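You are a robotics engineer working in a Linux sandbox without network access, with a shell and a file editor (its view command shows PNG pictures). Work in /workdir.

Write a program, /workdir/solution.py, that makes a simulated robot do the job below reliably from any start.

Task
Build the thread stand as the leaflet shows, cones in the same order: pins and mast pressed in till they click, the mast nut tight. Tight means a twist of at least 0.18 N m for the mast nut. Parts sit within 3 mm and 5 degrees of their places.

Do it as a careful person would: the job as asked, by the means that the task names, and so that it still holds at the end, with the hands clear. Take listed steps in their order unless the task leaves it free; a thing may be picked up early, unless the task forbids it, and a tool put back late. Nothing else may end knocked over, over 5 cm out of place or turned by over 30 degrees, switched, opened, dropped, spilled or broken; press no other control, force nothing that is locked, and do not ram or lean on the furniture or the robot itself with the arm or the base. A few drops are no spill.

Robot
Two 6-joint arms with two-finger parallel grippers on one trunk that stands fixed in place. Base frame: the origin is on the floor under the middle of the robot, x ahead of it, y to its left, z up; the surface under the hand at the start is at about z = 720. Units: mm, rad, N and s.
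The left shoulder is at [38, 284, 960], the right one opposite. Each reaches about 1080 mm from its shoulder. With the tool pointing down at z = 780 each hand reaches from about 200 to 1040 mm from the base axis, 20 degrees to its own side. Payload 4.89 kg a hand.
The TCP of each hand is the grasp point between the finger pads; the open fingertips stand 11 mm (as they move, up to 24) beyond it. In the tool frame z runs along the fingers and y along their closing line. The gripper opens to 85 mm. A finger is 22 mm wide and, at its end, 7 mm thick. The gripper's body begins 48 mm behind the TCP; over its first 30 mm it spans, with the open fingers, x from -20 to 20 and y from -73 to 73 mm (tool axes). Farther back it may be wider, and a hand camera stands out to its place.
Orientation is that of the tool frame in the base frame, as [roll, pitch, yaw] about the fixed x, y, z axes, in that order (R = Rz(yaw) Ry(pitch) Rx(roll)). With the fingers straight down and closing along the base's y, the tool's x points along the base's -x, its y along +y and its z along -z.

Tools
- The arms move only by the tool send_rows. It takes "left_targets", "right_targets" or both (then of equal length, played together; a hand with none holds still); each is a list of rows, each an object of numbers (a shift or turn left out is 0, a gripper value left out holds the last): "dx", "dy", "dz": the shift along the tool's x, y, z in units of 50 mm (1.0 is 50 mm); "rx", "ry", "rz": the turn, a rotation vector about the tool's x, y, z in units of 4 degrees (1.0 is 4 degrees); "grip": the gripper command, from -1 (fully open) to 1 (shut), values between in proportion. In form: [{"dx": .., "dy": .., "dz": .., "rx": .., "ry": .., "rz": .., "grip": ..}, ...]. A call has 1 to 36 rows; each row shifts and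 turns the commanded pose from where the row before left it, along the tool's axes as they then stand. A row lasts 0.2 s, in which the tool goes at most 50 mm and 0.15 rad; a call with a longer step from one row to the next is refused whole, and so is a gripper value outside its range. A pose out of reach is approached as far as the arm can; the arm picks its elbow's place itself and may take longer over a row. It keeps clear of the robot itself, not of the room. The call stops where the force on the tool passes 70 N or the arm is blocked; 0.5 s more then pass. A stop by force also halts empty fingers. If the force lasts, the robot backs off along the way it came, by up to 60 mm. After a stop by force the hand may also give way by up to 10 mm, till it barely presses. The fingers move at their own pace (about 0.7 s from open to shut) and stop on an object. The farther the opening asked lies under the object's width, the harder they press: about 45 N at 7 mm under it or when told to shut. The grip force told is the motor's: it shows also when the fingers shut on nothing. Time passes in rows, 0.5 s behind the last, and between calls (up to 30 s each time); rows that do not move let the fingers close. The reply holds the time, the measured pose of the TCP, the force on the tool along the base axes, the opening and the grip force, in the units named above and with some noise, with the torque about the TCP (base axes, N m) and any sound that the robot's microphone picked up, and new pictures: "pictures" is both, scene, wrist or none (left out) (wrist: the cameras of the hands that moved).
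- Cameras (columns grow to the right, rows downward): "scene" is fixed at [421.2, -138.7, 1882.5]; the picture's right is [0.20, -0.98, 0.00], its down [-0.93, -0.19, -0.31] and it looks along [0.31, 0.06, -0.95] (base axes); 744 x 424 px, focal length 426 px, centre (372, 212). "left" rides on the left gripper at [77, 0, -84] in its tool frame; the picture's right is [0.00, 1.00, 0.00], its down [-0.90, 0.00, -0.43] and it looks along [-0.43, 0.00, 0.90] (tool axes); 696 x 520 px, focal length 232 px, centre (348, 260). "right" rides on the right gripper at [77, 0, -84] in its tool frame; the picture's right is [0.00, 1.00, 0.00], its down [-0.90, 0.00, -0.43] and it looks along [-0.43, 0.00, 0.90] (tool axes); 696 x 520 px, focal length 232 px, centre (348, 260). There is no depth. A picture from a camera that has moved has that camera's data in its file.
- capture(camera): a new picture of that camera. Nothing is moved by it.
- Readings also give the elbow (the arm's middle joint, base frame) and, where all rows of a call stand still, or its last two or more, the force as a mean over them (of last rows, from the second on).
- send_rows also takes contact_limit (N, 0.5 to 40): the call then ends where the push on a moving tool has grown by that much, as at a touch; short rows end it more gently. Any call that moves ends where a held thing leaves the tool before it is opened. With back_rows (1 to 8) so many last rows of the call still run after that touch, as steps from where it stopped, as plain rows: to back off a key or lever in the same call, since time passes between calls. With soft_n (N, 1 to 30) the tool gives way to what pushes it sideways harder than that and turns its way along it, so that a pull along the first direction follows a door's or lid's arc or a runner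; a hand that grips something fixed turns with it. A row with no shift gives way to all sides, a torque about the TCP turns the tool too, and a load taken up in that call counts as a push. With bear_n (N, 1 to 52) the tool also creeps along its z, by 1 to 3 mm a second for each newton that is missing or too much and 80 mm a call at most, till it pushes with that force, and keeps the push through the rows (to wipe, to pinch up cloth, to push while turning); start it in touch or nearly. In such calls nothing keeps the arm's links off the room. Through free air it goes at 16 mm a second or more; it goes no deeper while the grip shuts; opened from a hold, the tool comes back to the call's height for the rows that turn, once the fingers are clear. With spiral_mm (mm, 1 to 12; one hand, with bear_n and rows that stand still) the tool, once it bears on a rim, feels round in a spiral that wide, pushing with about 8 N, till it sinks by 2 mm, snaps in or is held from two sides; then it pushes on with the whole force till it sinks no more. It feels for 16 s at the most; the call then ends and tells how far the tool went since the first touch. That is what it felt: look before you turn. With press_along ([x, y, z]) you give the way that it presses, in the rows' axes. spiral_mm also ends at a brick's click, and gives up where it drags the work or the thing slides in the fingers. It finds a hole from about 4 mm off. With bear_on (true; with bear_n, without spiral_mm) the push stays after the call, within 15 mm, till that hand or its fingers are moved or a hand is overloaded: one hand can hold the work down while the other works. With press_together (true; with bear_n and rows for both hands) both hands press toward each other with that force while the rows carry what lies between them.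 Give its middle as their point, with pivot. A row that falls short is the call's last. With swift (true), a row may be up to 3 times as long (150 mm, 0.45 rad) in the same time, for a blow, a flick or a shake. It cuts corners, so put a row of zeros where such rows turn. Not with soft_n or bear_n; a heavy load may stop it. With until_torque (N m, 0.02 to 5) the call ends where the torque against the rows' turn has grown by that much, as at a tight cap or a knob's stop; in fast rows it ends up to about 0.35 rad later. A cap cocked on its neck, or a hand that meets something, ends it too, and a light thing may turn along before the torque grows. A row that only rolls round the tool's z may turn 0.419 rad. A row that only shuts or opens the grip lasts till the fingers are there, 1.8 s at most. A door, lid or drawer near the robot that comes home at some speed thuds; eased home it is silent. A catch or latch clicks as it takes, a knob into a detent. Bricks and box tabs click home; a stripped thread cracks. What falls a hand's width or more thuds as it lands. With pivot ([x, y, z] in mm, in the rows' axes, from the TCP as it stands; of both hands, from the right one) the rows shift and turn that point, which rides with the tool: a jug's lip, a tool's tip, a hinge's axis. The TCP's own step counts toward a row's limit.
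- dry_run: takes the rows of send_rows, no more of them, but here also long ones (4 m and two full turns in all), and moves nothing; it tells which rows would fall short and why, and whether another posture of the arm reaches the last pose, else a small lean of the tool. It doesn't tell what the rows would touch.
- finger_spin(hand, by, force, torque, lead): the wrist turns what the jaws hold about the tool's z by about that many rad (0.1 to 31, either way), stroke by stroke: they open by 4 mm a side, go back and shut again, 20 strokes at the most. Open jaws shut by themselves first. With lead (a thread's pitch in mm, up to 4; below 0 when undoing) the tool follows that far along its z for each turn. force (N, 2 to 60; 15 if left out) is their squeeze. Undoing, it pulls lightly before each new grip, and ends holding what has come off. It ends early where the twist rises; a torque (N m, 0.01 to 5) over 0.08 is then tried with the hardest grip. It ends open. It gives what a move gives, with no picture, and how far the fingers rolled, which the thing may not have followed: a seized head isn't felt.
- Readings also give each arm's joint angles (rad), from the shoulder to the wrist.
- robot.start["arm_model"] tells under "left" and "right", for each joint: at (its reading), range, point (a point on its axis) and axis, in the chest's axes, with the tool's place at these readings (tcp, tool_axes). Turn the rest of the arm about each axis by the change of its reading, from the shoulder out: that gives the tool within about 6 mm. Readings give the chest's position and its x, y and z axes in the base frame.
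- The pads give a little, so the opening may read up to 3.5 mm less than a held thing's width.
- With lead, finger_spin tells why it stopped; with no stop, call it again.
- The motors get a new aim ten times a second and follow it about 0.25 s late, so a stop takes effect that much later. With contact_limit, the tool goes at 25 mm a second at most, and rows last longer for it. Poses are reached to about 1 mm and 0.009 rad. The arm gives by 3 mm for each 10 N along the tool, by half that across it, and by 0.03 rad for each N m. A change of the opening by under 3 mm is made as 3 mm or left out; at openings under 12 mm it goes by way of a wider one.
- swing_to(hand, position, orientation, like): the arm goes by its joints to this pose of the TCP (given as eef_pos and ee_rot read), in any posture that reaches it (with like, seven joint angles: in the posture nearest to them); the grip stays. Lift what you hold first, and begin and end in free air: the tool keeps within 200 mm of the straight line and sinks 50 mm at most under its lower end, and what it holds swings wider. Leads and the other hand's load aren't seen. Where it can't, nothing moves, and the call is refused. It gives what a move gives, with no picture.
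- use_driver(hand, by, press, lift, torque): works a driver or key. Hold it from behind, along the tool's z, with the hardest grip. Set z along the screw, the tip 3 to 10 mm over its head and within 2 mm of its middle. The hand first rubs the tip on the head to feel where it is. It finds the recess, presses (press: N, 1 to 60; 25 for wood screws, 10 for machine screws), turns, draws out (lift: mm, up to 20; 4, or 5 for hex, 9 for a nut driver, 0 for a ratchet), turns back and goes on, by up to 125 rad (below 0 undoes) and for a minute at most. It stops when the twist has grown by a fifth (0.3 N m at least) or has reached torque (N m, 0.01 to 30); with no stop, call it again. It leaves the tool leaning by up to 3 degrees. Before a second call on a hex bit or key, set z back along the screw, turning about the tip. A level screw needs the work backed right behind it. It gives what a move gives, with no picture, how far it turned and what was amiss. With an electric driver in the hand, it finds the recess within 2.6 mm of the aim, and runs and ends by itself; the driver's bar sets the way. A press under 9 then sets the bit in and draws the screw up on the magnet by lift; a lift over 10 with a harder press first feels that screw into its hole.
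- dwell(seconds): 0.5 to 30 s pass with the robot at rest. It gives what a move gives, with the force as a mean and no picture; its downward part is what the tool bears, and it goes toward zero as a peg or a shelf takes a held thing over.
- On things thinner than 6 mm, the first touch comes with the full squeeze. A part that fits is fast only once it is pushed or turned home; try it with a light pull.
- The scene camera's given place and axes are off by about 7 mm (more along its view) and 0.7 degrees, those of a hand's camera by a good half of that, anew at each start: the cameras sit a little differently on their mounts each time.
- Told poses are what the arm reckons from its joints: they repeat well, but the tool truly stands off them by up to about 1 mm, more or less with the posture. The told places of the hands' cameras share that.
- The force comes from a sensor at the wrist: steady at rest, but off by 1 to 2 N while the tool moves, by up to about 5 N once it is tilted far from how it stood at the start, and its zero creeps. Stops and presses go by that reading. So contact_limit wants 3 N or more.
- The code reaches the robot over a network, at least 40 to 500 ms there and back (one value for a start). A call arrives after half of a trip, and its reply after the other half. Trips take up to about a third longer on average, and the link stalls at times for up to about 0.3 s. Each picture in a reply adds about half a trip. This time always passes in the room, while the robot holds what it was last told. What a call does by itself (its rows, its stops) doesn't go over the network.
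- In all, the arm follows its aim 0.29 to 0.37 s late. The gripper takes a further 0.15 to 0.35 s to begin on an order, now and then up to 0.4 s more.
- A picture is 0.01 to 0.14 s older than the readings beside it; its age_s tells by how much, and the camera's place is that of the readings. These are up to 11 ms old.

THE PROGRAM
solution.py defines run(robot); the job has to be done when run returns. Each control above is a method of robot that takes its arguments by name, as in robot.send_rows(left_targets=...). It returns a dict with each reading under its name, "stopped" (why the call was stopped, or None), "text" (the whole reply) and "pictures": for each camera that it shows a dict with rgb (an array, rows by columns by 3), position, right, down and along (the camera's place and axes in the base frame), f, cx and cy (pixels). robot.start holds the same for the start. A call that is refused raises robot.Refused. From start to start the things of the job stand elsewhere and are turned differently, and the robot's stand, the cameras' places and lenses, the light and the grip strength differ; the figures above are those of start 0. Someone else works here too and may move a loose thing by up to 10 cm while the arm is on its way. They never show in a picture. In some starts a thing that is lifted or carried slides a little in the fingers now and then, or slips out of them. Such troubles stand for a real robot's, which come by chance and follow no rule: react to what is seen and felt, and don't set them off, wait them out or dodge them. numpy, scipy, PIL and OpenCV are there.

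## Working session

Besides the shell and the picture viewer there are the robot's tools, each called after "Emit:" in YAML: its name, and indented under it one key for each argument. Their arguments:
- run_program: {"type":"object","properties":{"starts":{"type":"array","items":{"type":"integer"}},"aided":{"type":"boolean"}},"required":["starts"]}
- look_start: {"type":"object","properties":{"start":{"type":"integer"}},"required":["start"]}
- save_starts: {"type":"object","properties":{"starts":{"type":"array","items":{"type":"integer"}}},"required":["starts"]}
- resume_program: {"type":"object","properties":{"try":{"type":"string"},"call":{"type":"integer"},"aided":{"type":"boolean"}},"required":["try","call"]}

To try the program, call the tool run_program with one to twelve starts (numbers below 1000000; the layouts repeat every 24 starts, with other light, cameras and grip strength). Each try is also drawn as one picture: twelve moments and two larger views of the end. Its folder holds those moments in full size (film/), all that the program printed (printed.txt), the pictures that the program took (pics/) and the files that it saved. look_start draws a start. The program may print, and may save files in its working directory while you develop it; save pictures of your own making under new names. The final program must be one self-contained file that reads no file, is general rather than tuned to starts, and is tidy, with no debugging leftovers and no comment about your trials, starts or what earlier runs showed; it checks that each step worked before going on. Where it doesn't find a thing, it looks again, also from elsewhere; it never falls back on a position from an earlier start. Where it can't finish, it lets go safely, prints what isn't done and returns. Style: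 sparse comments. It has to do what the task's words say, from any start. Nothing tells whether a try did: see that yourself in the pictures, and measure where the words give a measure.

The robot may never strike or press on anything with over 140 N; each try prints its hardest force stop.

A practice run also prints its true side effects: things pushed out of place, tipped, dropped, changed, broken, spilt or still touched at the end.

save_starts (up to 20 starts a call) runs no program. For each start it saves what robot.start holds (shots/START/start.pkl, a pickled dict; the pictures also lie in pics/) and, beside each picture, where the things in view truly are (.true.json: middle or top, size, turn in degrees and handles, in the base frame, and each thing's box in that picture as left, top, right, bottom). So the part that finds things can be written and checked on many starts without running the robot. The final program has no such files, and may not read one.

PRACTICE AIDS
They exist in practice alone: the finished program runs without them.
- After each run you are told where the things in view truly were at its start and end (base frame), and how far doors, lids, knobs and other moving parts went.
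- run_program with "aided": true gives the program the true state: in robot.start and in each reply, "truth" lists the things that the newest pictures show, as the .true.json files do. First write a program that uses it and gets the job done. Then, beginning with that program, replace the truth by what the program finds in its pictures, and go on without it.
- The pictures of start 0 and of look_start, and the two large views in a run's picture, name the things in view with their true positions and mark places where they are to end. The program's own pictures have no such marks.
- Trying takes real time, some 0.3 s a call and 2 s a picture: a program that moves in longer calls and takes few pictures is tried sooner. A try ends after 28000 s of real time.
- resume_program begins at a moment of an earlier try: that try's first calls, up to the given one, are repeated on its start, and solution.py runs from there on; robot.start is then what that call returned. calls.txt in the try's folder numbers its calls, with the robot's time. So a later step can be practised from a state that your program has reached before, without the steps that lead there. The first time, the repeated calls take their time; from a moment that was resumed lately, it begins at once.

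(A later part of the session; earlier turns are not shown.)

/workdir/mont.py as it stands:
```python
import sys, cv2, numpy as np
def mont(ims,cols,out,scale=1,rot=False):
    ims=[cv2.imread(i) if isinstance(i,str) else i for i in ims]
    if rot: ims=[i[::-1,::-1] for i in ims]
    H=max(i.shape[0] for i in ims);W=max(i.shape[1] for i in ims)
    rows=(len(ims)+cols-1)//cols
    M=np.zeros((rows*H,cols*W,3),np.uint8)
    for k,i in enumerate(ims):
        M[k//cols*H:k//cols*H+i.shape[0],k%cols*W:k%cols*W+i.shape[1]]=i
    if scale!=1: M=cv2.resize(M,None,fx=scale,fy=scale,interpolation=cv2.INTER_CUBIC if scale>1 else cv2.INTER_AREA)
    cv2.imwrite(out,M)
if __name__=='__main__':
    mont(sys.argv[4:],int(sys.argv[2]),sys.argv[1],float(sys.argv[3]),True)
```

```bash
cd /workdir && ls && wc -l src/*.py && cat build.py dev.py core.py
```

```text
__pycache__
build.py
cal.pkl
core.py
data.py
dev.py
fix_c.npy
fix_l.npy
lib0.py
lib1.py
m1.py
m2.py
m3.py
m4.py
m5.py
m6.py
m7.py
mont.py
pics
rect.py
runs
shots
show.py
solution.py
src
start0
t1.py
t10.py
t2.py
t3.py
t4.py
t5.py
t6.py
t7.py
t8.py
t9.py
v
vis0.py
worlds.pkl
  161 src/a_motion.py
  155 src/b_shapes.py
  248 src/c_vision.py
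  112 src/d_find.py
  149 src/e_plan.py
  468 src/f_job.py
 1293 total
import glob,sys
src=''.join(open(f).read() for f in sorted(glob.glob('/workdir/src/[a-y]_*.py')))
if 'final' in sys.argv:
    src=''.join(l for l in src.splitlines(True) if '#DEV' not in l)
else:
    src+='''

import sys
sys.path.insert(0,'/workdir')
import dev
np.set_printoptions(suppress=True,precision=1,linewidth=250)
def note(*a):
    f=lambda x: f'{x:.2f}' if isinstance(x,float) else str(x)
    open('notes.txt','a').write(f'{REC.n} '+' '.join(map(f,a))+'\\n')
'''
    for a in sys.argv[1:]: src+=open(a).read()
open('/workdir/solution.py','w').write(src)
"""dev helpers: recording robot, loading logs"""
import pickle, json, glob, os, sys, numpy as np, cv2
class Rec:
    def __init__(s,robot):
        s.r=robot; s.start=robot.start; s.Refused=robot.Refused; s.f=open('log.pkl','wb'); s.n=0; s.put('start',{},robot.start)
    def put(s,name,kw,rep):
        rep=dict(rep)
        if rep.get('pictures'):
            rep['pictures']={k:{**p,'rgb':cv2.imencode('.png',p['rgb'])[1]} for k,p in rep['pictures'].items()}
        pickle.dump((name,kw,rep),s.f); s.f.flush()
    def __getattr__(s,name):
        fn=getattr(s.r,name)
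        def call(**kw):
            rep=fn(**kw); s.n+=1; s.put(name,kw,rep); return rep
        return call
def rundir(run):
    return run if os.path.isdir(str(run)) else glob.glob(f'/workdir/runs/{int(run):03d}_*')[0]
def log(run):
    out=[]; f=open(rundir(run)+'/log.pkl','rb')
    while True:
        try: out.append(pickle.load(f))
        except Exception: return out
def pic(p):
    return {**p,'rgb':cv2.imdecode(p['rgb'],1)}
import glob as _g
for _f in sorted(_g.glob('/workdir/src/[a-y]_*.py')): exec(compile(open(_f).read(),_f,'exec'))
np.set_printoptions(suppress=True,precision=2,linewidth=170)
import dev, data, glob, pickle, time
from mont import mont
class FakeRobot:
    def __init__(s,start): s.start=start
def load_survey(start):
    L=dev.log(glob.glob(f'/workdir/runs/01[123]_start{start}')[0])
    arms={s:Arm(FakeRobot(L[0][2]),s) for s in ('left','right')}; V={'left':[],'right':[]}
    for name,kw,rep in L[1:]:
        if name=='send_rows':
            for s in arms:
                if s+'_targets' in kw: arms[s].read(rep)
        elif kw['camera'] in arms: V[kw['camera']].append(View(dev.pic(rep['pictures'][kw['camera']]),arms[kw['camera']]))
    return arms,V,L[0][2]['truth']+[t for _,_,r in L[1:] for t in r.get('truth',[])]
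def save(ims,cols,scale=1,name='a'):
    mont([np.ascontiguousarray(np.clip(i if i.ndim==3 else np.dstack([i]*3),0,255).astype(np.uint8)[...,::-1]) for i in ims],cols,f'/workdir/v/{name}.png',scale)
def overlay(view,things,zoom=3,pad=25,box=None,text=''):
    pts=[]
    for t in things:
        e=edge_points(view,t,view.hand); pts.append(view.project(t.to_world(e[:,0])))
    pts=np.concatenate(pts) if pts else np.zeros((0,2))
    if box is None:
        c=(pts.min(0)+pts.max(0))/2 if len(pts) else view.project(things[0].p); h=(np.ptp(pts,axis=0).max()/2+pad) if len(pts) else 60
    else: c,h=np.array(box[:2]),box[2]
    S=zoom if zoom>20 else int(2*h*zoom); k=S/(2*h)
    M=np.array([[-k,0,S/2+k*c[0]],[0,-k,S/2+k*c[1]]])
    im=cv2.warpAffine(np.clip(view.rgb,0,255).astype(np.uint8),M,(S,S),flags=cv2.INTER_CUBIC)
    for p in pts@M[:,:2].T+M[:,2]: cv2.circle(im,(int(p[0]*8),int(p[1]*8)),8,(0,255,0),-1,cv2.LINE_AA,3)
    cv2.putText(im,text,(2,12),0,0.42,(255,0,255),1)
    return im
def calibrated(s):
    arms,V,T=load_survey(s); cal=pickle.load(open('/workdir/cal.pkl','rb'))
    for side,a in arms.items():
        a.camera_fix,a.table,a.table_colour=cal[s,side]; a.calibrated=True
        for v in V[side]: v.refresh()
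    T=list({(t['name'],round(t['centre'][0]),round(t['centre'][1])):t for t in T}.values())
    return arms,V,T
class _A: pass
def old(path,width=85):
    rep=pickle.load(open('/workdir/runs/'+path+'.pkl','rb')); side,p=list(rep['pictures'].items())[0]
    a=_A(); a.camera_fix=np.load('/workdir/fix_l.npy' if side=='left' else '/workdir/fix_c.npy'); a.calibrated=True; a.width=width
    M=np.array([p['right'],p['down'],p['along']]); a.R=M.T@np.array([[0,1,0],[-.9,0,-.43],[-.43,0,.9]]); a.p=np.array(p['position'])-a.R@[77,0,-84]
    a.table_colour=np.full(3,140.); v=View(p,a); P=Plan((700,0),(250,500),10).level(720); a.table_colour=np.median(v.sample(v.rgb,P)[v.shows(P)],0)
    return v
def replay(run):
    """views of a dev run by call number, with the calibration that the run found"""
    L=dev.log(run if '/' in str(run) else glob.glob(f'/workdir/runs/{run}*')[0])
    arms={s:Arm(FakeRobot(L[0][2]),s) for s in ('left','right')}; V={}; lazy={}
    import copy
    for i,(name,kw,rep) in enumerate(L[1:],1):
        if name!='capture':
            for s in arms:
                if s+'_eef_pos' in rep: arms[s].read(rep)
        elif kw['camera'] in arms: lazy[i]=(rep['pictures'][kw['camera']],copy.copy(arms[kw['camera']]))
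    cf=dev.rundir(run if '/' in str(run) else glob.glob(f'/workdir/runs/{run}*')[0])+'/cal.pkl'
    import os
    if os.path.exists(cf): cal=pickle.load(open(cf,'rb'))
    else:
        cal={}
        for s,a in arms.items():
            ids=[i for i in lazy if lazy[i][1].side==s][:10]; vs=[]
            for i in ids: v=View(dev.pic(lazy[i][0]),lazy[i][1]); v.arm=a; vs.append(v)
            P=Plan((700,0),(250,400),10).level(720); a.table_colour=np.median([np.median(v.sample(v.rgb,P)[v.shows(P)],0) for v in vs[:4]],0)
            fix,z=calibrate(vs[4:],find_guide(vs[:4],Plan(),738)); cal[s]=(fix,z-28,a.table_colour)
        pickle.dump(cal,open(cf,'wb'))
    def view(i):
        p,a=lazy[i]; a.camera_fix,a.table,a.table_colour=cal[a.side]; a.calibrated=True
        return View(dev.pic(p),a)
    return L,view,np.mean([c[1] for c in cal.values()])
```

```bash
cd /workdir && cat src/a_motion.py src/b_shapes.py
```

```text
"""Builds the thread stand: pins, pads, holders, cones, mast, guide, nut."""
import itertools
from dataclasses import dataclass, field

import cv2
import numpy as np
from scipy.ndimage import gaussian_filter1d, map_coordinates
from scipy.optimize import least_squares
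from scipy.spatial.transform import Rotation

UP = np.array([0.0, 0.0, 1.0])
norm = np.linalg.norm


class Trouble(Exception):
    """A step did not work out; the message says what was seen or felt."""


def unit(v):
    return v / np.maximum(norm(v, axis=-1, keepdims=True), 1e-9)


def wrap(angle, period=2 * np.pi):
    return (angle + period / 2) % period - period / 2


def spin(yaw):
    c, s = np.cos(yaw), np.sin(yaw)
    return np.array([[c, -s, 0], [s, c, 0], [0, 0, 1.0]])


def heading(yaw):
    return np.stack([np.cos(yaw), np.sin(yaw), 0 * yaw], -1)


# ---------------------------------------------------------------- arms
# A pose is [x, y, z, yaw, tilt]. The jaws always close along a level line;
# tilt swings the fingers about that line, towards the heading yaw.

SHOULDER, OFFSET, UPPER, FORE, WRIST, HAND = (60, 420, 960), 134, 425, 392, 100, 242
MAX_STRETCH, MAX_ROLL = 814, np.radians(171)


def tool_axes(q):
    ahead, tilt = heading(q[..., 3]), q[..., 4:5]
    x = -ahead * np.cos(tilt) - UP * np.sin(tilt)
    z = ahead * np.sin(tilt) - UP * np.cos(tilt)
    return np.stack([x, np.cross(z, x), z], -1)


def between(a, b, step=45.0, turn=0.13):
    """The poses after a, up to b."""
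    d = b - a
    n = max(1, int(np.ceil(max(norm(d[:3]) / step, norm(d[3:]) / turn))))
    return a + d * np.arange(1, n + 1)[:, None] / n


def moved(q, shift):
    return q + np.r_[shift, 0, 0]


class Arm:
    def __init__(self, robot, side):
        self.robot, self.side = robot, side
        self.sign = 1 if side == "left" else -1
        self.shoulder = np.array(SHOULDER) * [1.0, self.sign, 1]
        self.camera_fix, self.calibrated = np.zeros(6), False
        self.table_colour = np.full(3, 140.0)
        self.held, self.hold = None, None  # the load in the tool's frame; opening and force of the grip on it
        self.read(robot.start)
        self.sync()
        self.idle_force = self.force

    def read(self, reply):
        self.reply = reply
        get = lambda name: np.array(reply[f"{self.side}_{name}"], float)
        self.p, self.R = get("eef_pos"), Rotation.from_euler("xyz", get("ee_rot")).as_matrix()
        self.force, self.torque = get("ft_force"), get("wrist_torque")
        self.width, self.squeeze = float(get("grip_width")), float(get("gripper_force"))
        pan, *_, roll = -self.sign * get("joint angles")
        yaw = np.arctan2(-self.R[0, 1], self.R[1, 1])
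        tilt = np.arctan2(-self.R[2, 0], -self.R[2, 2])
        self.q = np.r_[self.p, pan - roll + wrap(yaw - pan + roll), tilt]
        return reply

    def sync(self):
        self.aim, self.aim_axes = self.q.copy(), self.R

    def links(self, q):
        """Joint places for poses q, with how far the arm is stretched and the wrist rolled."""
        axes = tool_axes(q)
        x, z = axes[..., 0], axes[..., 2]
        wrist = q[..., :3] - HAND * z
        d = wrist - self.shoulder
        radius = np.maximum(norm(d[..., :2], axis=-1), OFFSET)
        pan = np.arctan2(d[..., 1], d[..., 0]) + self.sign * np.arcsin(OFFSET / radius)
        out, left = heading(pan), heading(pan + np.pi / 2)
        link = unit(np.cross(z, left))
        bend = wrist - WRIST * link
        a, b = ((bend - self.shoulder) * out).sum(-1), bend[..., 2] - self.shoulder[2]
        stretch = np.hypot(a, b)
        cosine = (UPPER ** 2 + stretch ** 2 - FORE ** 2) / (2 * UPPER * stretch)
        rise = np.arctan2(b, a) + np.arccos(np.clip(cosine, -1, 1))
        elbow = self.shoulder + UPPER * (out * np.cos(rise)[..., None] + UP * np.sin(rise)[..., None])
        roll = np.arctan2((np.cross(-link, x) * z).sum(-1), (-link * x).sum(-1))
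        roll = pan - q[..., 3] + wrap(roll - pan + q[..., 3])
        ok = (stretch < MAX_STRETCH) & (a > 220) & (abs(roll) < MAX_ROLL)
        ok &= abs((z * left).sum(-1)) < 0.8
        return dict(axes=axes, wrist=wrist, bend=bend, elbow=elbow, link=link,
                    outward=left * self.sign, stretch=stretch, roll=roll, ok=ok)

    def load(self):
        return self.held.carried(self.p, self.R)

    def bearing(self, point):
        d = np.asarray(point)[:2] - self.shoulder[:2]
        return np.arctan2(d[1], d[0])

    def rows(self, poses):
        rows = []
        for q in poses:
            axes = tool_axes(q)
            shift = self.aim_axes.T @ (q[:3] - self.aim[:3]) / 50
            turn = Rotation.from_matrix(self.aim_axes.T @ axes).as_rotvec(degrees=True) / 4
            rows.append(dict(zip(("dx", "dy", "dz", "rx", "ry", "rz"), map(float, np.r_[shift, turn]))))
            self.aim, self.aim_axes = q.copy(), axes
        return rows

    def send(self, rows, **options):
        reply = self.read(self.robot.send_rows(**{f"{self.side}_targets": rows}, **options))
        if reply["stopped"]:
            self.sync()
        return reply["stopped"]

    def follow(self, *corners, step=45.0, width=None, **options):
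        """Goes through the corners; returns why it was stopped, or None."""
        corners = [self.aim, *corners]
        poses = np.concatenate([between(a, b, step) for a, b in zip(corners, corners[1:])])
        for start in range(0, len(poses), 36):
            rows = self.rows(poses[start:start + 36])
            if width is not None:
                rows[0]["grip"] = 1 - width / 42.5
            if self.send(rows, **options):
                return self.reply["stopped"]

    def shift(self, vector, **options):
        return self.follow(moved(self.aim, vector), **options)

    def jaws(self, width):
        self.read(self.robot.send_rows(**{f"{self.side}_targets": [{"grip": 1 - width / 42.5}]}))

    def settle(self, target, point=np.zeros(3), within=0.45):
        """Brings a point that rides with the tool (tool axes) over the target."""
        for _ in range(4):
            miss = (target - self.p - self.R @ point) * [1, 1, 0]
            if norm(miss) < within:
                break
            self.shift(miss if norm(miss) > 1.5 else 0.7 * miss)

    def picture(self):
        return self.robot.capture(camera=self.side)["pictures"][self.side]


# ---------------------------------------------------------------- the kit
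# Sizes in mm. A part's frame has its origin under its middle, z up, y along its length.

LIGHT, DARK = (0.3, 0.3, 0.3), (-0.3, -0.3, -0.3)
RED, WARM, COLD, ANY = (0.7, -0.7, 0), (0.7, 0, -0.7), (-0.7, 0, 0.7), (0, 0, 0)
CIRCLE = heading(np.arange(36) * np.pi / 18)
SQUARE = np.array([[1, -1, 0], [1, 1, 0], [-1, 1, 0], [-1, -1, 0.0]])


def disc(z, r, y=0):
    return CIRCLE * r + [0, y, z]


def oblong(z, half_x, half_y):
    return SQUARE * [half_x, half_y, 0] + [0, 0, z]


class Round:
    def __init__(self, z0, z1, r0, r1=None):
        self.z, self.r = (z0, z1), (r0, r1 or r0)
        self.low, self.high = disc(z0, self.r[0]), disc(z1, self.r[1])

    def distance(self, p):
        side = np.hypot(p[..., 0], p[..., 1]) - np.interp(p[..., 2], self.z, self.r)
        end = np.maximum(self.z[0] - p[..., 2], p[..., 2] - self.z[1])
        return np.hypot(np.maximum(side, 0), np.maximum(end, 0)) + np.minimum(np.maximum(side, end), 0)


class Block:
    def __init__(self, z0, z1, half_x, half_y):
        self.middle, self.half = UP * (z0 + z1) / 2, np.array([half_x, half_y, (z1 - z0) / 2])
        self.low, self.high, self.z_top = oblong(z0, half_x, half_y), oblong(z1, half_x, half_y), z1

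    def distance(self, p):
        d = abs(p - self.middle) - self.half
        return norm(np.maximum(d, 0), axis=-1) + np.minimum(d.max(-1), 0)


class Tent:
    """The leaflet with its prop; the printed face rises from the y axis."""

    def __init__(self, half_y, depth, height):
        self.half_y, self.depth, self.height = half_y, depth, height
        self.low = oblong(0, depth / 2, half_y) + [depth / 2, 0, 0]
        self.high = oblong(height, 1, half_y) + [depth, 0, 0]

    def distance(self, p):
        face = (p[..., 2] * self.depth - p[..., 0] * self.height) / np.hypot(self.depth, self.height)
        d = np.stack([face, abs(p[..., 1]) - self.half_y, p[..., 2] - self.height], -1)
        return norm(np.maximum(d, 0), axis=-1) + np.minimum(d.max(-1), 0)


@dataclass(eq=False)
class Kind:
    name: str
    pieces: list
    outline: tuple = None  # how the part's colour differs from what lies around it
    marks: list = field(default_factory=list)  # flat loops, with how inside differs from outside
    round: bool = True

    @property
    def height(self):
        return self.pieces[-1].high[0, 2]


PLACES = (135, 55, -55, -135)
RACK_PINS, RACK_MAST, RACK_FLOOR = (95, 50, 5, -40), -90, 6
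CONE_ORDER = ("brown", "blue", "yellow", "white")

BASE = Kind("base", [Block(0, 18, 42, 175), Block(18, 44, 13, 17)], round=False, marks=[
    (oblong(18, 42, 175), LIGHT), (oblong(44, 6.7, 10.7), DARK), *[(disc(18, 6, y), DARK) for y in PLACES]])
RACK = Kind("rack", [Block(0, 40, 30, 120)], WARM, round=False, marks=[
    (disc(39, 11.2, RACK_MAST), DARK), *[(disc(39, 5.8, y), DARK) for y in RACK_PINS]])
BOARD = Kind("pad board", [Block(0, 6, 75, 79)], WARM, round=False)
CRADLE = Kind("cradle", [Block(0, 18, 19, 88)], round=False)
LEAFLET = Kind("leaflet", [Tent(210, 152, 263)], round=False, marks=[
    (np.array([[0, 210, 0], [0, -210, 0], [152, -210, 263], [152, 210, 263.0]]), LIGHT)])
PIN = Kind("pin", [Round(0, 86, 5), Round(86, 90, 5, 3.5)], ANY)
PAD = Kind("pad", [Round(0, 7, 28)], DARK, [(disc(7, 7), ANY)])
HOLDER = Kind("holder", [Round(0, 24, 21, 18.5), Round(24, 40, 12)], RED, [(disc(40, 5.5), DARK)])
CONE = Kind("cone", [Round(0, 9, 27), Round(9, 98, 29.3, 20.8), Round(98, 115, 14.9, 14.2)], ANY,
            [(disc(116, 10.8), DARK)])
MAST = Kind("mast", [Block(0, 210, 5, 9), Block(210, 215, 8.5, 12.5), Block(215, 224, 5, 9),
                     Round(224, 236, 3)], ANY, round=False)
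GUIDE = Kind("guide", [Block(0, 10, 11, 148)], round=False, marks=[(disc(10, 7, y), LIGHT) for y in PLACES])
EYELET = Kind("eyelet", [], marks=[(disc(0, 7), LIGHT)])
NUT = Kind("nut", [Round(1.5, 15, 13.6)], WARM, [(disc(16, 3.1), DARK)])


@dataclass(eq=False)
class Thing:
    kind: Kind
    p: np.ndarray
    R: np.ndarray = field(default_factory=lambda: np.eye(3))
    colour: str = ""
    on: "Thing" = None  # what carries it

    def __str__(self):
        return f"{self.colour} {self.kind.name}".strip()

    @property
    def yaw(self):
        return np.arctan2(-self.R[0, 1], self.R[1, 1])

    def at(self, *local):
        return self.p + self.R @ np.array(local, float)

    def to_world(self, points):
        return points @ self.R.T + self.p

    def carried(self, p, R):
        return Thing(self.kind, p + R @ self.p, R @ self.R, self.colour)

    def seen_from(self, p, R):
        return self.carried(-R.T @ p, R.T)

    def distance(self, points):
        local = (points - self.p) @ self.R
        return np.min([piece.distance(local) for piece in self.kind.pieces], 0)


def fingertip(width):
    """How far the fingertips stand beyond the TCP."""
    return np.sqrt(57 ** 2 - (width / 2 - 6) ** 2) - 32.5


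def hand_hulls(width):
    gap, tip = width / 2, fingertip(width)
    finger = list(itertools.product((-11.5, 11.5), (gap, gap + 13), (tip - 40, tip)))
    linkage = [(s * x, y, z) for s in (-1, 1) for x, y, z in (
        (15, gap, tip - 38), (15, gap + 33, tip - 42), (20, 73, -90), (20, 5, -76), (20, gap - 1, tip - 48))]
    palm = list(itertools.product((-20, 20), (-30, 30), (-90, -48)))
    return [np.array(palm)] + [np.array(h) * [1, s, 1] for h in (finger, linkage) for s in (-1, 1)]


def hand_spheres(width):
    gap, tip = width / 2, fingertip(width)
    finger = [(x, gap + 5.5, tip - h, 6.5) for x in (-5, 5) for h in (6, 16, 26)]
    side = finger + [(0, gap + 8, tip - 36, 13), (0, gap + 18, tip - 48, 16), (0, 54, -68, 20), (0, 54, -88, 20),
                     (0, 27, -68, 20)]
    rest = [(0, 0, -68, 20), (0, 0, -92, 24), (-38, 0, -98, 24), (80, 0, -100, 22), (52, 0, -112, 16),
            *[(0, 0, -h, 42) for h in (132, 165, 200, 240, 268)]]
    return np.array([(x, s * y, z, r) for s in (-1, 1) for x, y, z, r in side] + rest, float)


def bulk(thing):
    """Points that fill the thing."""
    points = []
    for piece in thing.kind.pieces:
        corners = np.r_[piece.low, piece.high]
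        spans = [np.linspace(a, b, 2 + int((b - a) / 30)) for a, b in zip(corners.min(0), corners.max(0))]
        points += itertools.product(*spans)
    return thing.to_world(np.array(points) * ([0.85, 0.85, 1] if thing.kind.round else 1))
```

```bash
cd /workdir && cat src/c_vision.py src/d_find.py
```

```text
# ---------------------------------------------------------------- seeing

class View:
    """A hand camera's picture, with the hand itself masked out."""

    def __init__(self, picture, arm):
        self.arm, self.tool, self.width = arm, (arm.p, arm.R), arm.width
        self.rgb = picture["rgb"].astype(np.float32)
        u, _, v = np.linalg.svd(np.array([picture[k] for k in ("right", "down", "along")], float))
        self.told = np.array(picture["position"], float), u @ v
        self.f, self.centre = picture["f"], np.array([picture["cx"], picture["cy"]]) - 0.5
        self.refresh()

    def correct(self, fix):
        eye, axes = self.told
        self.eye, self.axes = eye + fix[:3] @ axes, Rotation.from_rotvec(fix[3:] / 100).as_matrix() @ axes

    def refresh(self):
        self.correct(self.arm.camera_fix)
        p, R = self.tool
        self.hand = self.cover([h @ R.T + p for h in hand_hulls(self.width)], 3 if self.arm.calibrated else 20)

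    def project(self, points):
        d = (points - self.eye) @ self.axes.T
        return self.centre + self.f * d[..., :2] / np.maximum(d[..., 2:], 1.0)

    def rays(self, pixels):
        xy = (pixels - self.centre) / self.f
        return unit(np.concatenate([xy, np.ones_like(xy[..., :1])], -1) @ self.axes)

    def cover(self, hulls, grow=0):
        mask = np.zeros(self.rgb.shape[:2], np.uint8)
        for points in hulls:
            if ((points - self.eye) @ self.axes[2]).min() > 5:
                cv2.fillConvexPoly(mask, cv2.convexHull(self.project(points).round().astype(np.int32)), 1)
        if grow:
            mask = cv2.dilate(mask, np.ones((2 * abs(grow) + 1,) * 2, np.uint8))
        return mask > 0

    def shows(self, points, hidden=None):
        hidden = self.hand if hidden is None else hidden
        u, v = np.moveaxis(self.project(points).round().astype(int), -1, 0)
        height, width = hidden.shape
        inside = (u > 3) & (u < width - 4) & (v > 3) & (v < height - 4) & ((points - self.eye) @ self.axes[2] > 20)
        return inside & ~hidden[v.clip(0, height - 1), u.clip(0, width - 1)]

    def sample(self, image, points):
        pixels = self.project(points).astype(np.float32)
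        return cv2.remap(image, pixels[..., 0], pixels[..., 1], cv2.INTER_LINEAR)

    def tones(self):
        """Lightness, redness and yellowness, as log ratios to the table top."""
        r, g, b = np.moveaxis(np.log((self.rgb + 6) / (self.arm.table_colour + 6)), -1, 0).astype(np.float32)
        return g, r - g, g - b


def hulls_of(thing):
    return [thing.to_world(np.r_[piece.low, piece.high]) for piece in thing.kind.pieces]


def outline_edges(piece, eye):
    low, high = piece.low, piece.high
    next_low, next_high = np.roll(low, -1, 0), np.roll(high, -1, 0)
    facing = (np.cross(next_low - low, high - low) * (eye - low)).sum(1) > 0
    top, bottom, sides = facing != (eye[2] > high[0, 2]), facing != (eye[2] < low[0, 2]), facing != np.roll(facing, 1)
    sides &= isinstance(piece, Round) or high[0, 2] - low[0, 2] > 50
    return np.r_[high[top], low[bottom], low[sides]], np.r_[next_high[top], next_low[bottom], high[sides]]


def edge_points(view, thing, hidden):
    """Points on the edges that the view should show: place, direction, inner side and contrast."""
    kind, eye = thing.kind, (view.eye - thing.p) @ thing.R
    loops = [(loop, np.roll(loop, -1, 0), loop.mean(0), contrast, hidden)
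             for loop, contrast in kind.marks if eye[2] > loop[0, 2] + 0.25 * norm(eye - loop[0])]
    if kind.outline is not None:
        hulls = hulls_of(thing)
        for i, piece in enumerate(kind.pieces):
            behind = hidden | view.cover(hulls[:i] + hulls[i + 1:], 1)
            loops.append((*outline_edges(piece, eye), np.r_[piece.low, piece.high].mean(0), kind.outline, behind))
    found = [np.zeros((0, 4, 3))]
    for starts, ends, middle, contrast, mask in loops:
        for a, b in zip(starts, ends):
            length = norm(b - a)
            n = int(np.clip(length / 3, 1, 24))
            rim = 0.1 if length > 50 else 0.15
            points = a + (b - a) * (rim + (1 - 2 * rim) * (np.arange(n)[:, None] + 0.5) / n)
            points = points[view.shows(thing.to_world(points), mask)]
            found.append(np.stack(np.broadcast_arrays(points, (b - a) / length, middle, contrast), 1))
    return np.concatenate(found)


def find_edges(view, thing, edges, reach):
    """Where the picture has these edges, within reach pixels of the thing's present pose."""
    points, along, middles, contrast = np.moveaxis(edges, 1, 0)
    pixels = view.project(thing.to_world(points))
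    across = unit(view.project(thing.to_world(points + 0.1 * along)) - pixels)[:, ::-1] * [1, -1]
    across *= np.sign((across * (pixels - view.project(thing.to_world(middles)))).sum(1))[:, None]
    steps = np.arange(-reach - 2, reach + 2.01, 0.25)
    line = (pixels[:, None] + across[:, None] * steps[:, None]).astype(np.float32)
    colours = cv2.remap(view.rgb, line[..., 0], line[..., 1], cv2.INTER_CUBIC, borderMode=cv2.BORDER_REPLICATE)
    fall = -4 * gaussian_filter1d(colours * (140 / view.arm.table_colour), 2.5, axis=1, order=1)[:, 7:-7]
    strength = np.where(contrast.any(1)[:, None], (fall * contrast[:, None]).sum(2), norm(fall, axis=2) / 1.7)
    steps, inner = steps[8:-8], strength[:, 1:-1]
    peaks = (inner >= strength[:, :-2]) & (inner > strength[:, 2:]) & (inner > 2.0)
    merit = np.where(peaks, inner * (1 - 0.5 * (steps / reach) ** 2), 0)
    i, k = np.arange(len(edges)), merit.argmax(1)
    a, b, c = strength[i, k], strength[i, k + 1], strength[i, k + 2]
    offset = steps[k] + 0.125 * (a - c) / np.minimum(a - 2 * b + c, -1e-6)
    ok = peaks.any(1)
    return points[ok], (pixels + across * offset[:, None])[ok], across[ok], np.sqrt(np.minimum(b[ok] / 10, 1))


def on_table(thing, x):
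    """Free to slide and, unless it is round, to turn."""
    return Thing(thing.kind, thing.p + [x[0], x[1], 0], spin(x[2] / 100 * (not thing.kind.round)) @ thing.R,
                 thing.colour)


def fit(views, thing, reaches=(6, 4, 2.5, 1.5), free=on_table, leeway=(20, 20, 20), blockers=()):
    """Fits the thing's edges to the views; returns it with the share of its edges that match."""
    x, leeway = np.zeros(len(leeway)), np.array(leeway, float)
    hidden = [v.hand | v.cover([h for b in blockers for h in hulls_of(b)], 2) for v in views]
    for reach in reaches:
        now = free(thing, x)
        sought = [(v, edge_points(v, now, h)) for v, h in zip(views, hidden)]
        found = [(v, *find_edges(v, now, e, reach)) for v, e in sought if len(e)]
        total = sum(len(e) for _, e in sought)
        if sum(len(f[1]) for f in found) < 8:
            return thing, 0.0

        def misses(y):
            trial = free(thing, y)
            return np.concatenate([((v.project(trial.to_world(p)) - q) * n).sum(1) for v, p, q, n, _ in found])

        weights = np.concatenate([f[4] for f in found])
        x = least_squares(lambda y: np.r_[misses(y) * weights, 0.3 * y / leeway], x,
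                          loss="cauchy", f_scale=0.3 * reach, max_nfev=25).x
    left_over, thing = misses(x), free(thing, x)
    slack = np.concatenate([0.5 + 0.7 * v.f / norm(thing.to_world(p) - v.eye, axis=1) for v, p, *_ in found])
    return thing, float((abs(left_over) < slack).sum() / max(total, 16))


class Plan:
    """The table from above, on a grid."""

    def __init__(self, middle=(760, 0), half=(440, 780), cell=2.0):
        self.cell = cell
        x, y = (np.arange(m - h, m + h, cell) for m, h in zip(middle, half))
        self.xy = np.stack(np.meshgrid(x, y, indexing="ij"), -1)

    def level(self, z):
        return np.dstack([self.xy, np.full(self.xy.shape[:2], z)])

    def blend(self, views, feature, z, match=None):
        """A feature of the pictures laid on the level z and averaged; steep, near views count most."""
        points, total, weights = self.level(z), 0, 1e-9
        for view in views:
            image = view.sample(feature(*view.tones()).astype(np.float32), points)
            weight = view.shows(points).astype(np.float32)
            if match is not None:
                image = likeness(image, match)
                weight = cv2.erode(weight, np.ones(match.shape, np.uint8), borderValue=0)
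            weight *= ((view.eye[2] - z) / norm(points - view.eye, axis=-1)) ** 3
            total, weights = total + image * weight, weights + weight
        return (total / weights).astype(np.float32)

    def stencil(self, reach, pattern, yaw=0.0):
        steps = np.arange(-(reach // self.cell), reach // self.cell + 1) * self.cell
        x, y = np.meshgrid(steps, steps, indexing="ij")
        c, s = np.cos(yaw), np.sin(yaw)
        return cv2.GaussianBlur(pattern(c * x + s * y, c * y - s * x).astype(np.float32), (3, 3), 0.6)

    def contrast(self, image, reach, inside, around, yaw=0.0):
        a, b = self.stencil(reach, inside, yaw), self.stencil(reach, around, yaw)
        return cv2.filter2D(image, -1, a / a.sum() - b / b.sum(), borderType=cv2.BORDER_CONSTANT)

    def peaks(self, score, least, apart, most=8):
        score = score.copy()
        for _ in range(most):
            cell = np.unravel_index(score.argmax(), score.shape)
            if score[cell] < least:
                return
            yield self.xy[cell], cell
            score[norm(self.xy - self.xy[cell], axis=-1) < apart] = -1


def likeness(image, pattern):
    """Correlation with the pattern; faint texture scores low."""
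    size, pattern = pattern.shape, (pattern - pattern.mean()) / pattern.std()
    spread = cv2.blur(image * image, size) - cv2.blur(image, size) ** 2
    return cv2.filter2D(image, -1, pattern / pattern.size) / np.sqrt(np.maximum(spread, 0) + 0.08 ** 2)


def step_up(value, low, high):
    return np.clip((value - low) / (high - low), 0, 1)


def lightness(light, red, yellow):
    return np.exp(light)


def find_guide(views, plan, z):
    """The guide, by the row of its four eyelets; z is the level of its underside."""
    ring = plan.stencil(10, lambda x, y: (np.hypot(x, y) > 3) & (np.hypot(x, y) < 7.3))
    best, guide = 0.5, None
    for view in views:
        score = plan.blend([view], lightness, z + 10, ring)
        for a, b in itertools.combinations([xy for xy, _ in plan.peaks(score, 0.4, 30, 12)], 2):
            if abs(norm(a - b) - 270) < 12:
                row = (a + b) / 2 + np.array(PLACES)[:, None] * unit(a - b)
                merit = np.mean([score[norm(plan.xy - p, axis=-1) < 6].max(initial=0) for p in row])
                if merit > best:
                    yaw = wrap(np.arctan2(*(a - b)[::-1]) - np.pi / 2, np.pi)
                    best, guide = merit, Thing(GUIDE, np.r_[(a + b) / 2, z], spin(yaw))
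    return guide


def eyelet(view, guess):
    """The pixel of the eyelet that lies near the guess, or None."""
    plan = Plan(guess[:2], (34, 34), 1.0)
    ring = plan.stencil(10, lambda x, y: (np.hypot(x, y) > 3) & (np.hypot(x, y) < 7.3))
    for xy, _ in plan.peaks(plan.blend([view], lightness, guess[2], ring), 0.6, 30, 1):
        ring, match = fit([view], Thing(EYELET, np.r_[xy, guess[2]]), (2.5, 1.5, 1.5))
        if match > 0.8:
            return view.project(ring.p)


def calibrate(views, guide):
    """Finds how the camera truly sits on the hand, and the level of the guide's eyelets."""
    marks = np.array([guide.at(0, y, 10) for y in PLACES])
    seen = [(view, k, eyelet(view, marks[k])) for view in views for k in range(4)]
    seen = [s for s in seen if s[2] is not None]
    if len(seen) < 10:
        raise Trouble("too few of the guide's eyelets were seen to check a hand camera")

    def misses(x):
        for view in views:
            view.correct(x[:6])
        trial = on_table(guide, x[6:9])
        pixels = [view.project(trial.at(0, PLACES[k], 10 + x[9])) - pixel for view, k, pixel in seen]
        return np.concatenate(pixels + [0.01 * x])

    result = least_squares(misses, np.zeros(10), loss="soft_l1", f_scale=0.3)
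    if np.median(abs(result.fun)) > 0.5:
        raise Trouble("the views of the guide do not agree")
    return result.x[:6], marks[0, 2] + result.x[9]


CONE_TONES = {"brown": (-1.0, 0.28, 0.31), "blue": (-0.66, -0.3, -0.31),
              "yellow": (-0.2, 0.26, 1.2), "white": (0.05, 0.02, 0.06)}


def tint(red, yellow, slack):
    return lambda _, r, y: np.exp(-((r - red) / slack) ** 2 - ((y - yellow) / (1.5 * slack)) ** 2)


def redness(light, red, yellow):
    return step_up(red, 0.45, 0.8)


def brassiness(light, red, yellow):
    return step_up(yellow, 0.5, 0.85)


def feltiness(light, red, yellow):
    return step_up(-light, 0.3, 0.55) * tint(0, 0, 0.12)(light, red, yellow)


def creaminess(light, red, yellow):
    return step_up(light, -0.1, 0.15) * tint(0.03, 0.15, 0.06)(light, red, yellow)


def woodiness(light, red, yellow):
    return tint(0.28, 0.48, 0.15)(light, red, yellow)


def paperiness(light, red, yellow):
    return step_up(light, -0.15, 0.1) * step_up(yellow, 0.01, 0.06) * step_up(-yellow, -0.3, -0.2)


def bareness(light, red, yellow):
    return (abs(light) < 0.4) * (abs(red) < 0.1) * (abs(yellow) < 0.1)


def within(r0, r1):
    return lambda x, y: (np.hypot(x, y) >= r0) & (np.hypot(x, y) < r1)


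def boxed(half_x, half_y, rim=0):
    inside = lambda x, y, more: (abs(x) < half_x + more) & (abs(y) < half_y + more)
    return lambda x, y: inside(x, y, rim) & ~inside(x, y, 2) if rim else inside(x, y, 0)


def nearest(views, point):
    """The closest views that show the point, all from one hand."""
    views = sorted((v for v in views if v.shows(point)), key=lambda v: norm(v.eye - point))
    return [v for v in views if v.arm is views[0].arm][:2]


def colour_of(cone, views):
    points = cone.to_world(np.outer(np.arange(15, 90, 10), UP))
    tones = [np.stack([view.sample(t, points[None])[0] for t in view.tones()], 1)[view.shows(points)] for view in views]
    tone = np.median(np.concatenate(tones + [np.zeros((1, 3))]), 0)
    return min(CONE_TONES, key=lambda name: norm((tone - CONE_TONES[name]) * [0.2, 1, 0.7]))


def find_upright(kind, views, plan, z):
    """All round parts of this kind that stand on the level z, the best match first."""
    if kind is CONE:
        ring = plan.stencil(16, lambda x, y: within(10.8, 15)(x, y) + 0.5 * within(15, 30)(x, y))
        score = plan.blend(views, lightness, z + 116, ring)
    else:
        feature, level, hole, radius = {HOLDER: (redness, 22, 0, 19), NUT: (brassiness, 10, 0, 14),
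                                        PAD: (feltiness, 7, 8, 28)}[kind]
        score = plan.contrast(plan.blend(views, feature, z + level), radius + 14,
                              within(hole, radius), within(radius + 3, radius + 12))
    found = []
    for xy, _ in plan.peaks(score, 0.33, 35):
        thing, match = fit(nearest(views, np.r_[xy, z + kind.height]), Thing(kind, np.r_[xy, z]))
        if match > 0.5:
            thing.colour = colour_of(thing, views) if kind is CONE else ""
            found.append((match, thing))
    return sorted(found, key=lambda f: -f[0])


def best_box(image, plan, inside, around, reach, turns):
    best = (0, None, None)
    for yaw in np.radians(turns):
        score = plan.contrast(image, reach, inside, around, yaw)
        cell = np.unravel_index(score.argmax(), score.shape)
        best = max(best, (score[cell], plan.xy[cell], yaw), key=lambda b: b[0])
    return best


def find_slab(kind, views, plan, z):
    """The base or the rack."""
    slab = kind.pieces[0]
    half_x, half_y, _ = slab.half
    image = plan.blend(views, creaminess if kind is BASE else woodiness, z + slab.z_top)
    score, xy, yaw = best_box(image, plan, boxed(half_x, half_y), boxed(half_x, half_y, 16),
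                              np.hypot(half_x, half_y) + 20, range(-90, 90, 3))
    if score > 0.25:
        near = nearest(views, np.r_[xy, z + slab.z_top])
        fits = [fit(near, Thing(kind, np.r_[xy, z], spin(yaw + turn)), (8, 5, 3, 2, 1.5))
                for turn in ((0,) if kind is BASE else (0, np.pi))]
        thing, match = max(fits, key=lambda f: f[1])
        if match > 0.45:
            return thing


def find_leaflet(views, plan, z, base):
    """By the step from the table to the paper along its lower edge."""
    image = plan.blend(views, paperiness, z) * (plan.xy[..., 0] > base.p[0] + 60)
    strip = lambda x, y: (x > 0) & (x < 32) & (abs(y) < 212)
    around = lambda x, y: (x > -24) & (x < 32) & (abs(y) < 270) & ~((x > 0) & (abs(y) < 220))
    score, xy, yaw = best_box(image, plan, strip, around, 272, range(-30, 31, 2))
    if score > 0.15:
        return fit(views, Thing(LEAFLET, np.r_[xy, z], spin(yaw)), (20, 12, 6, 3))[0]
```

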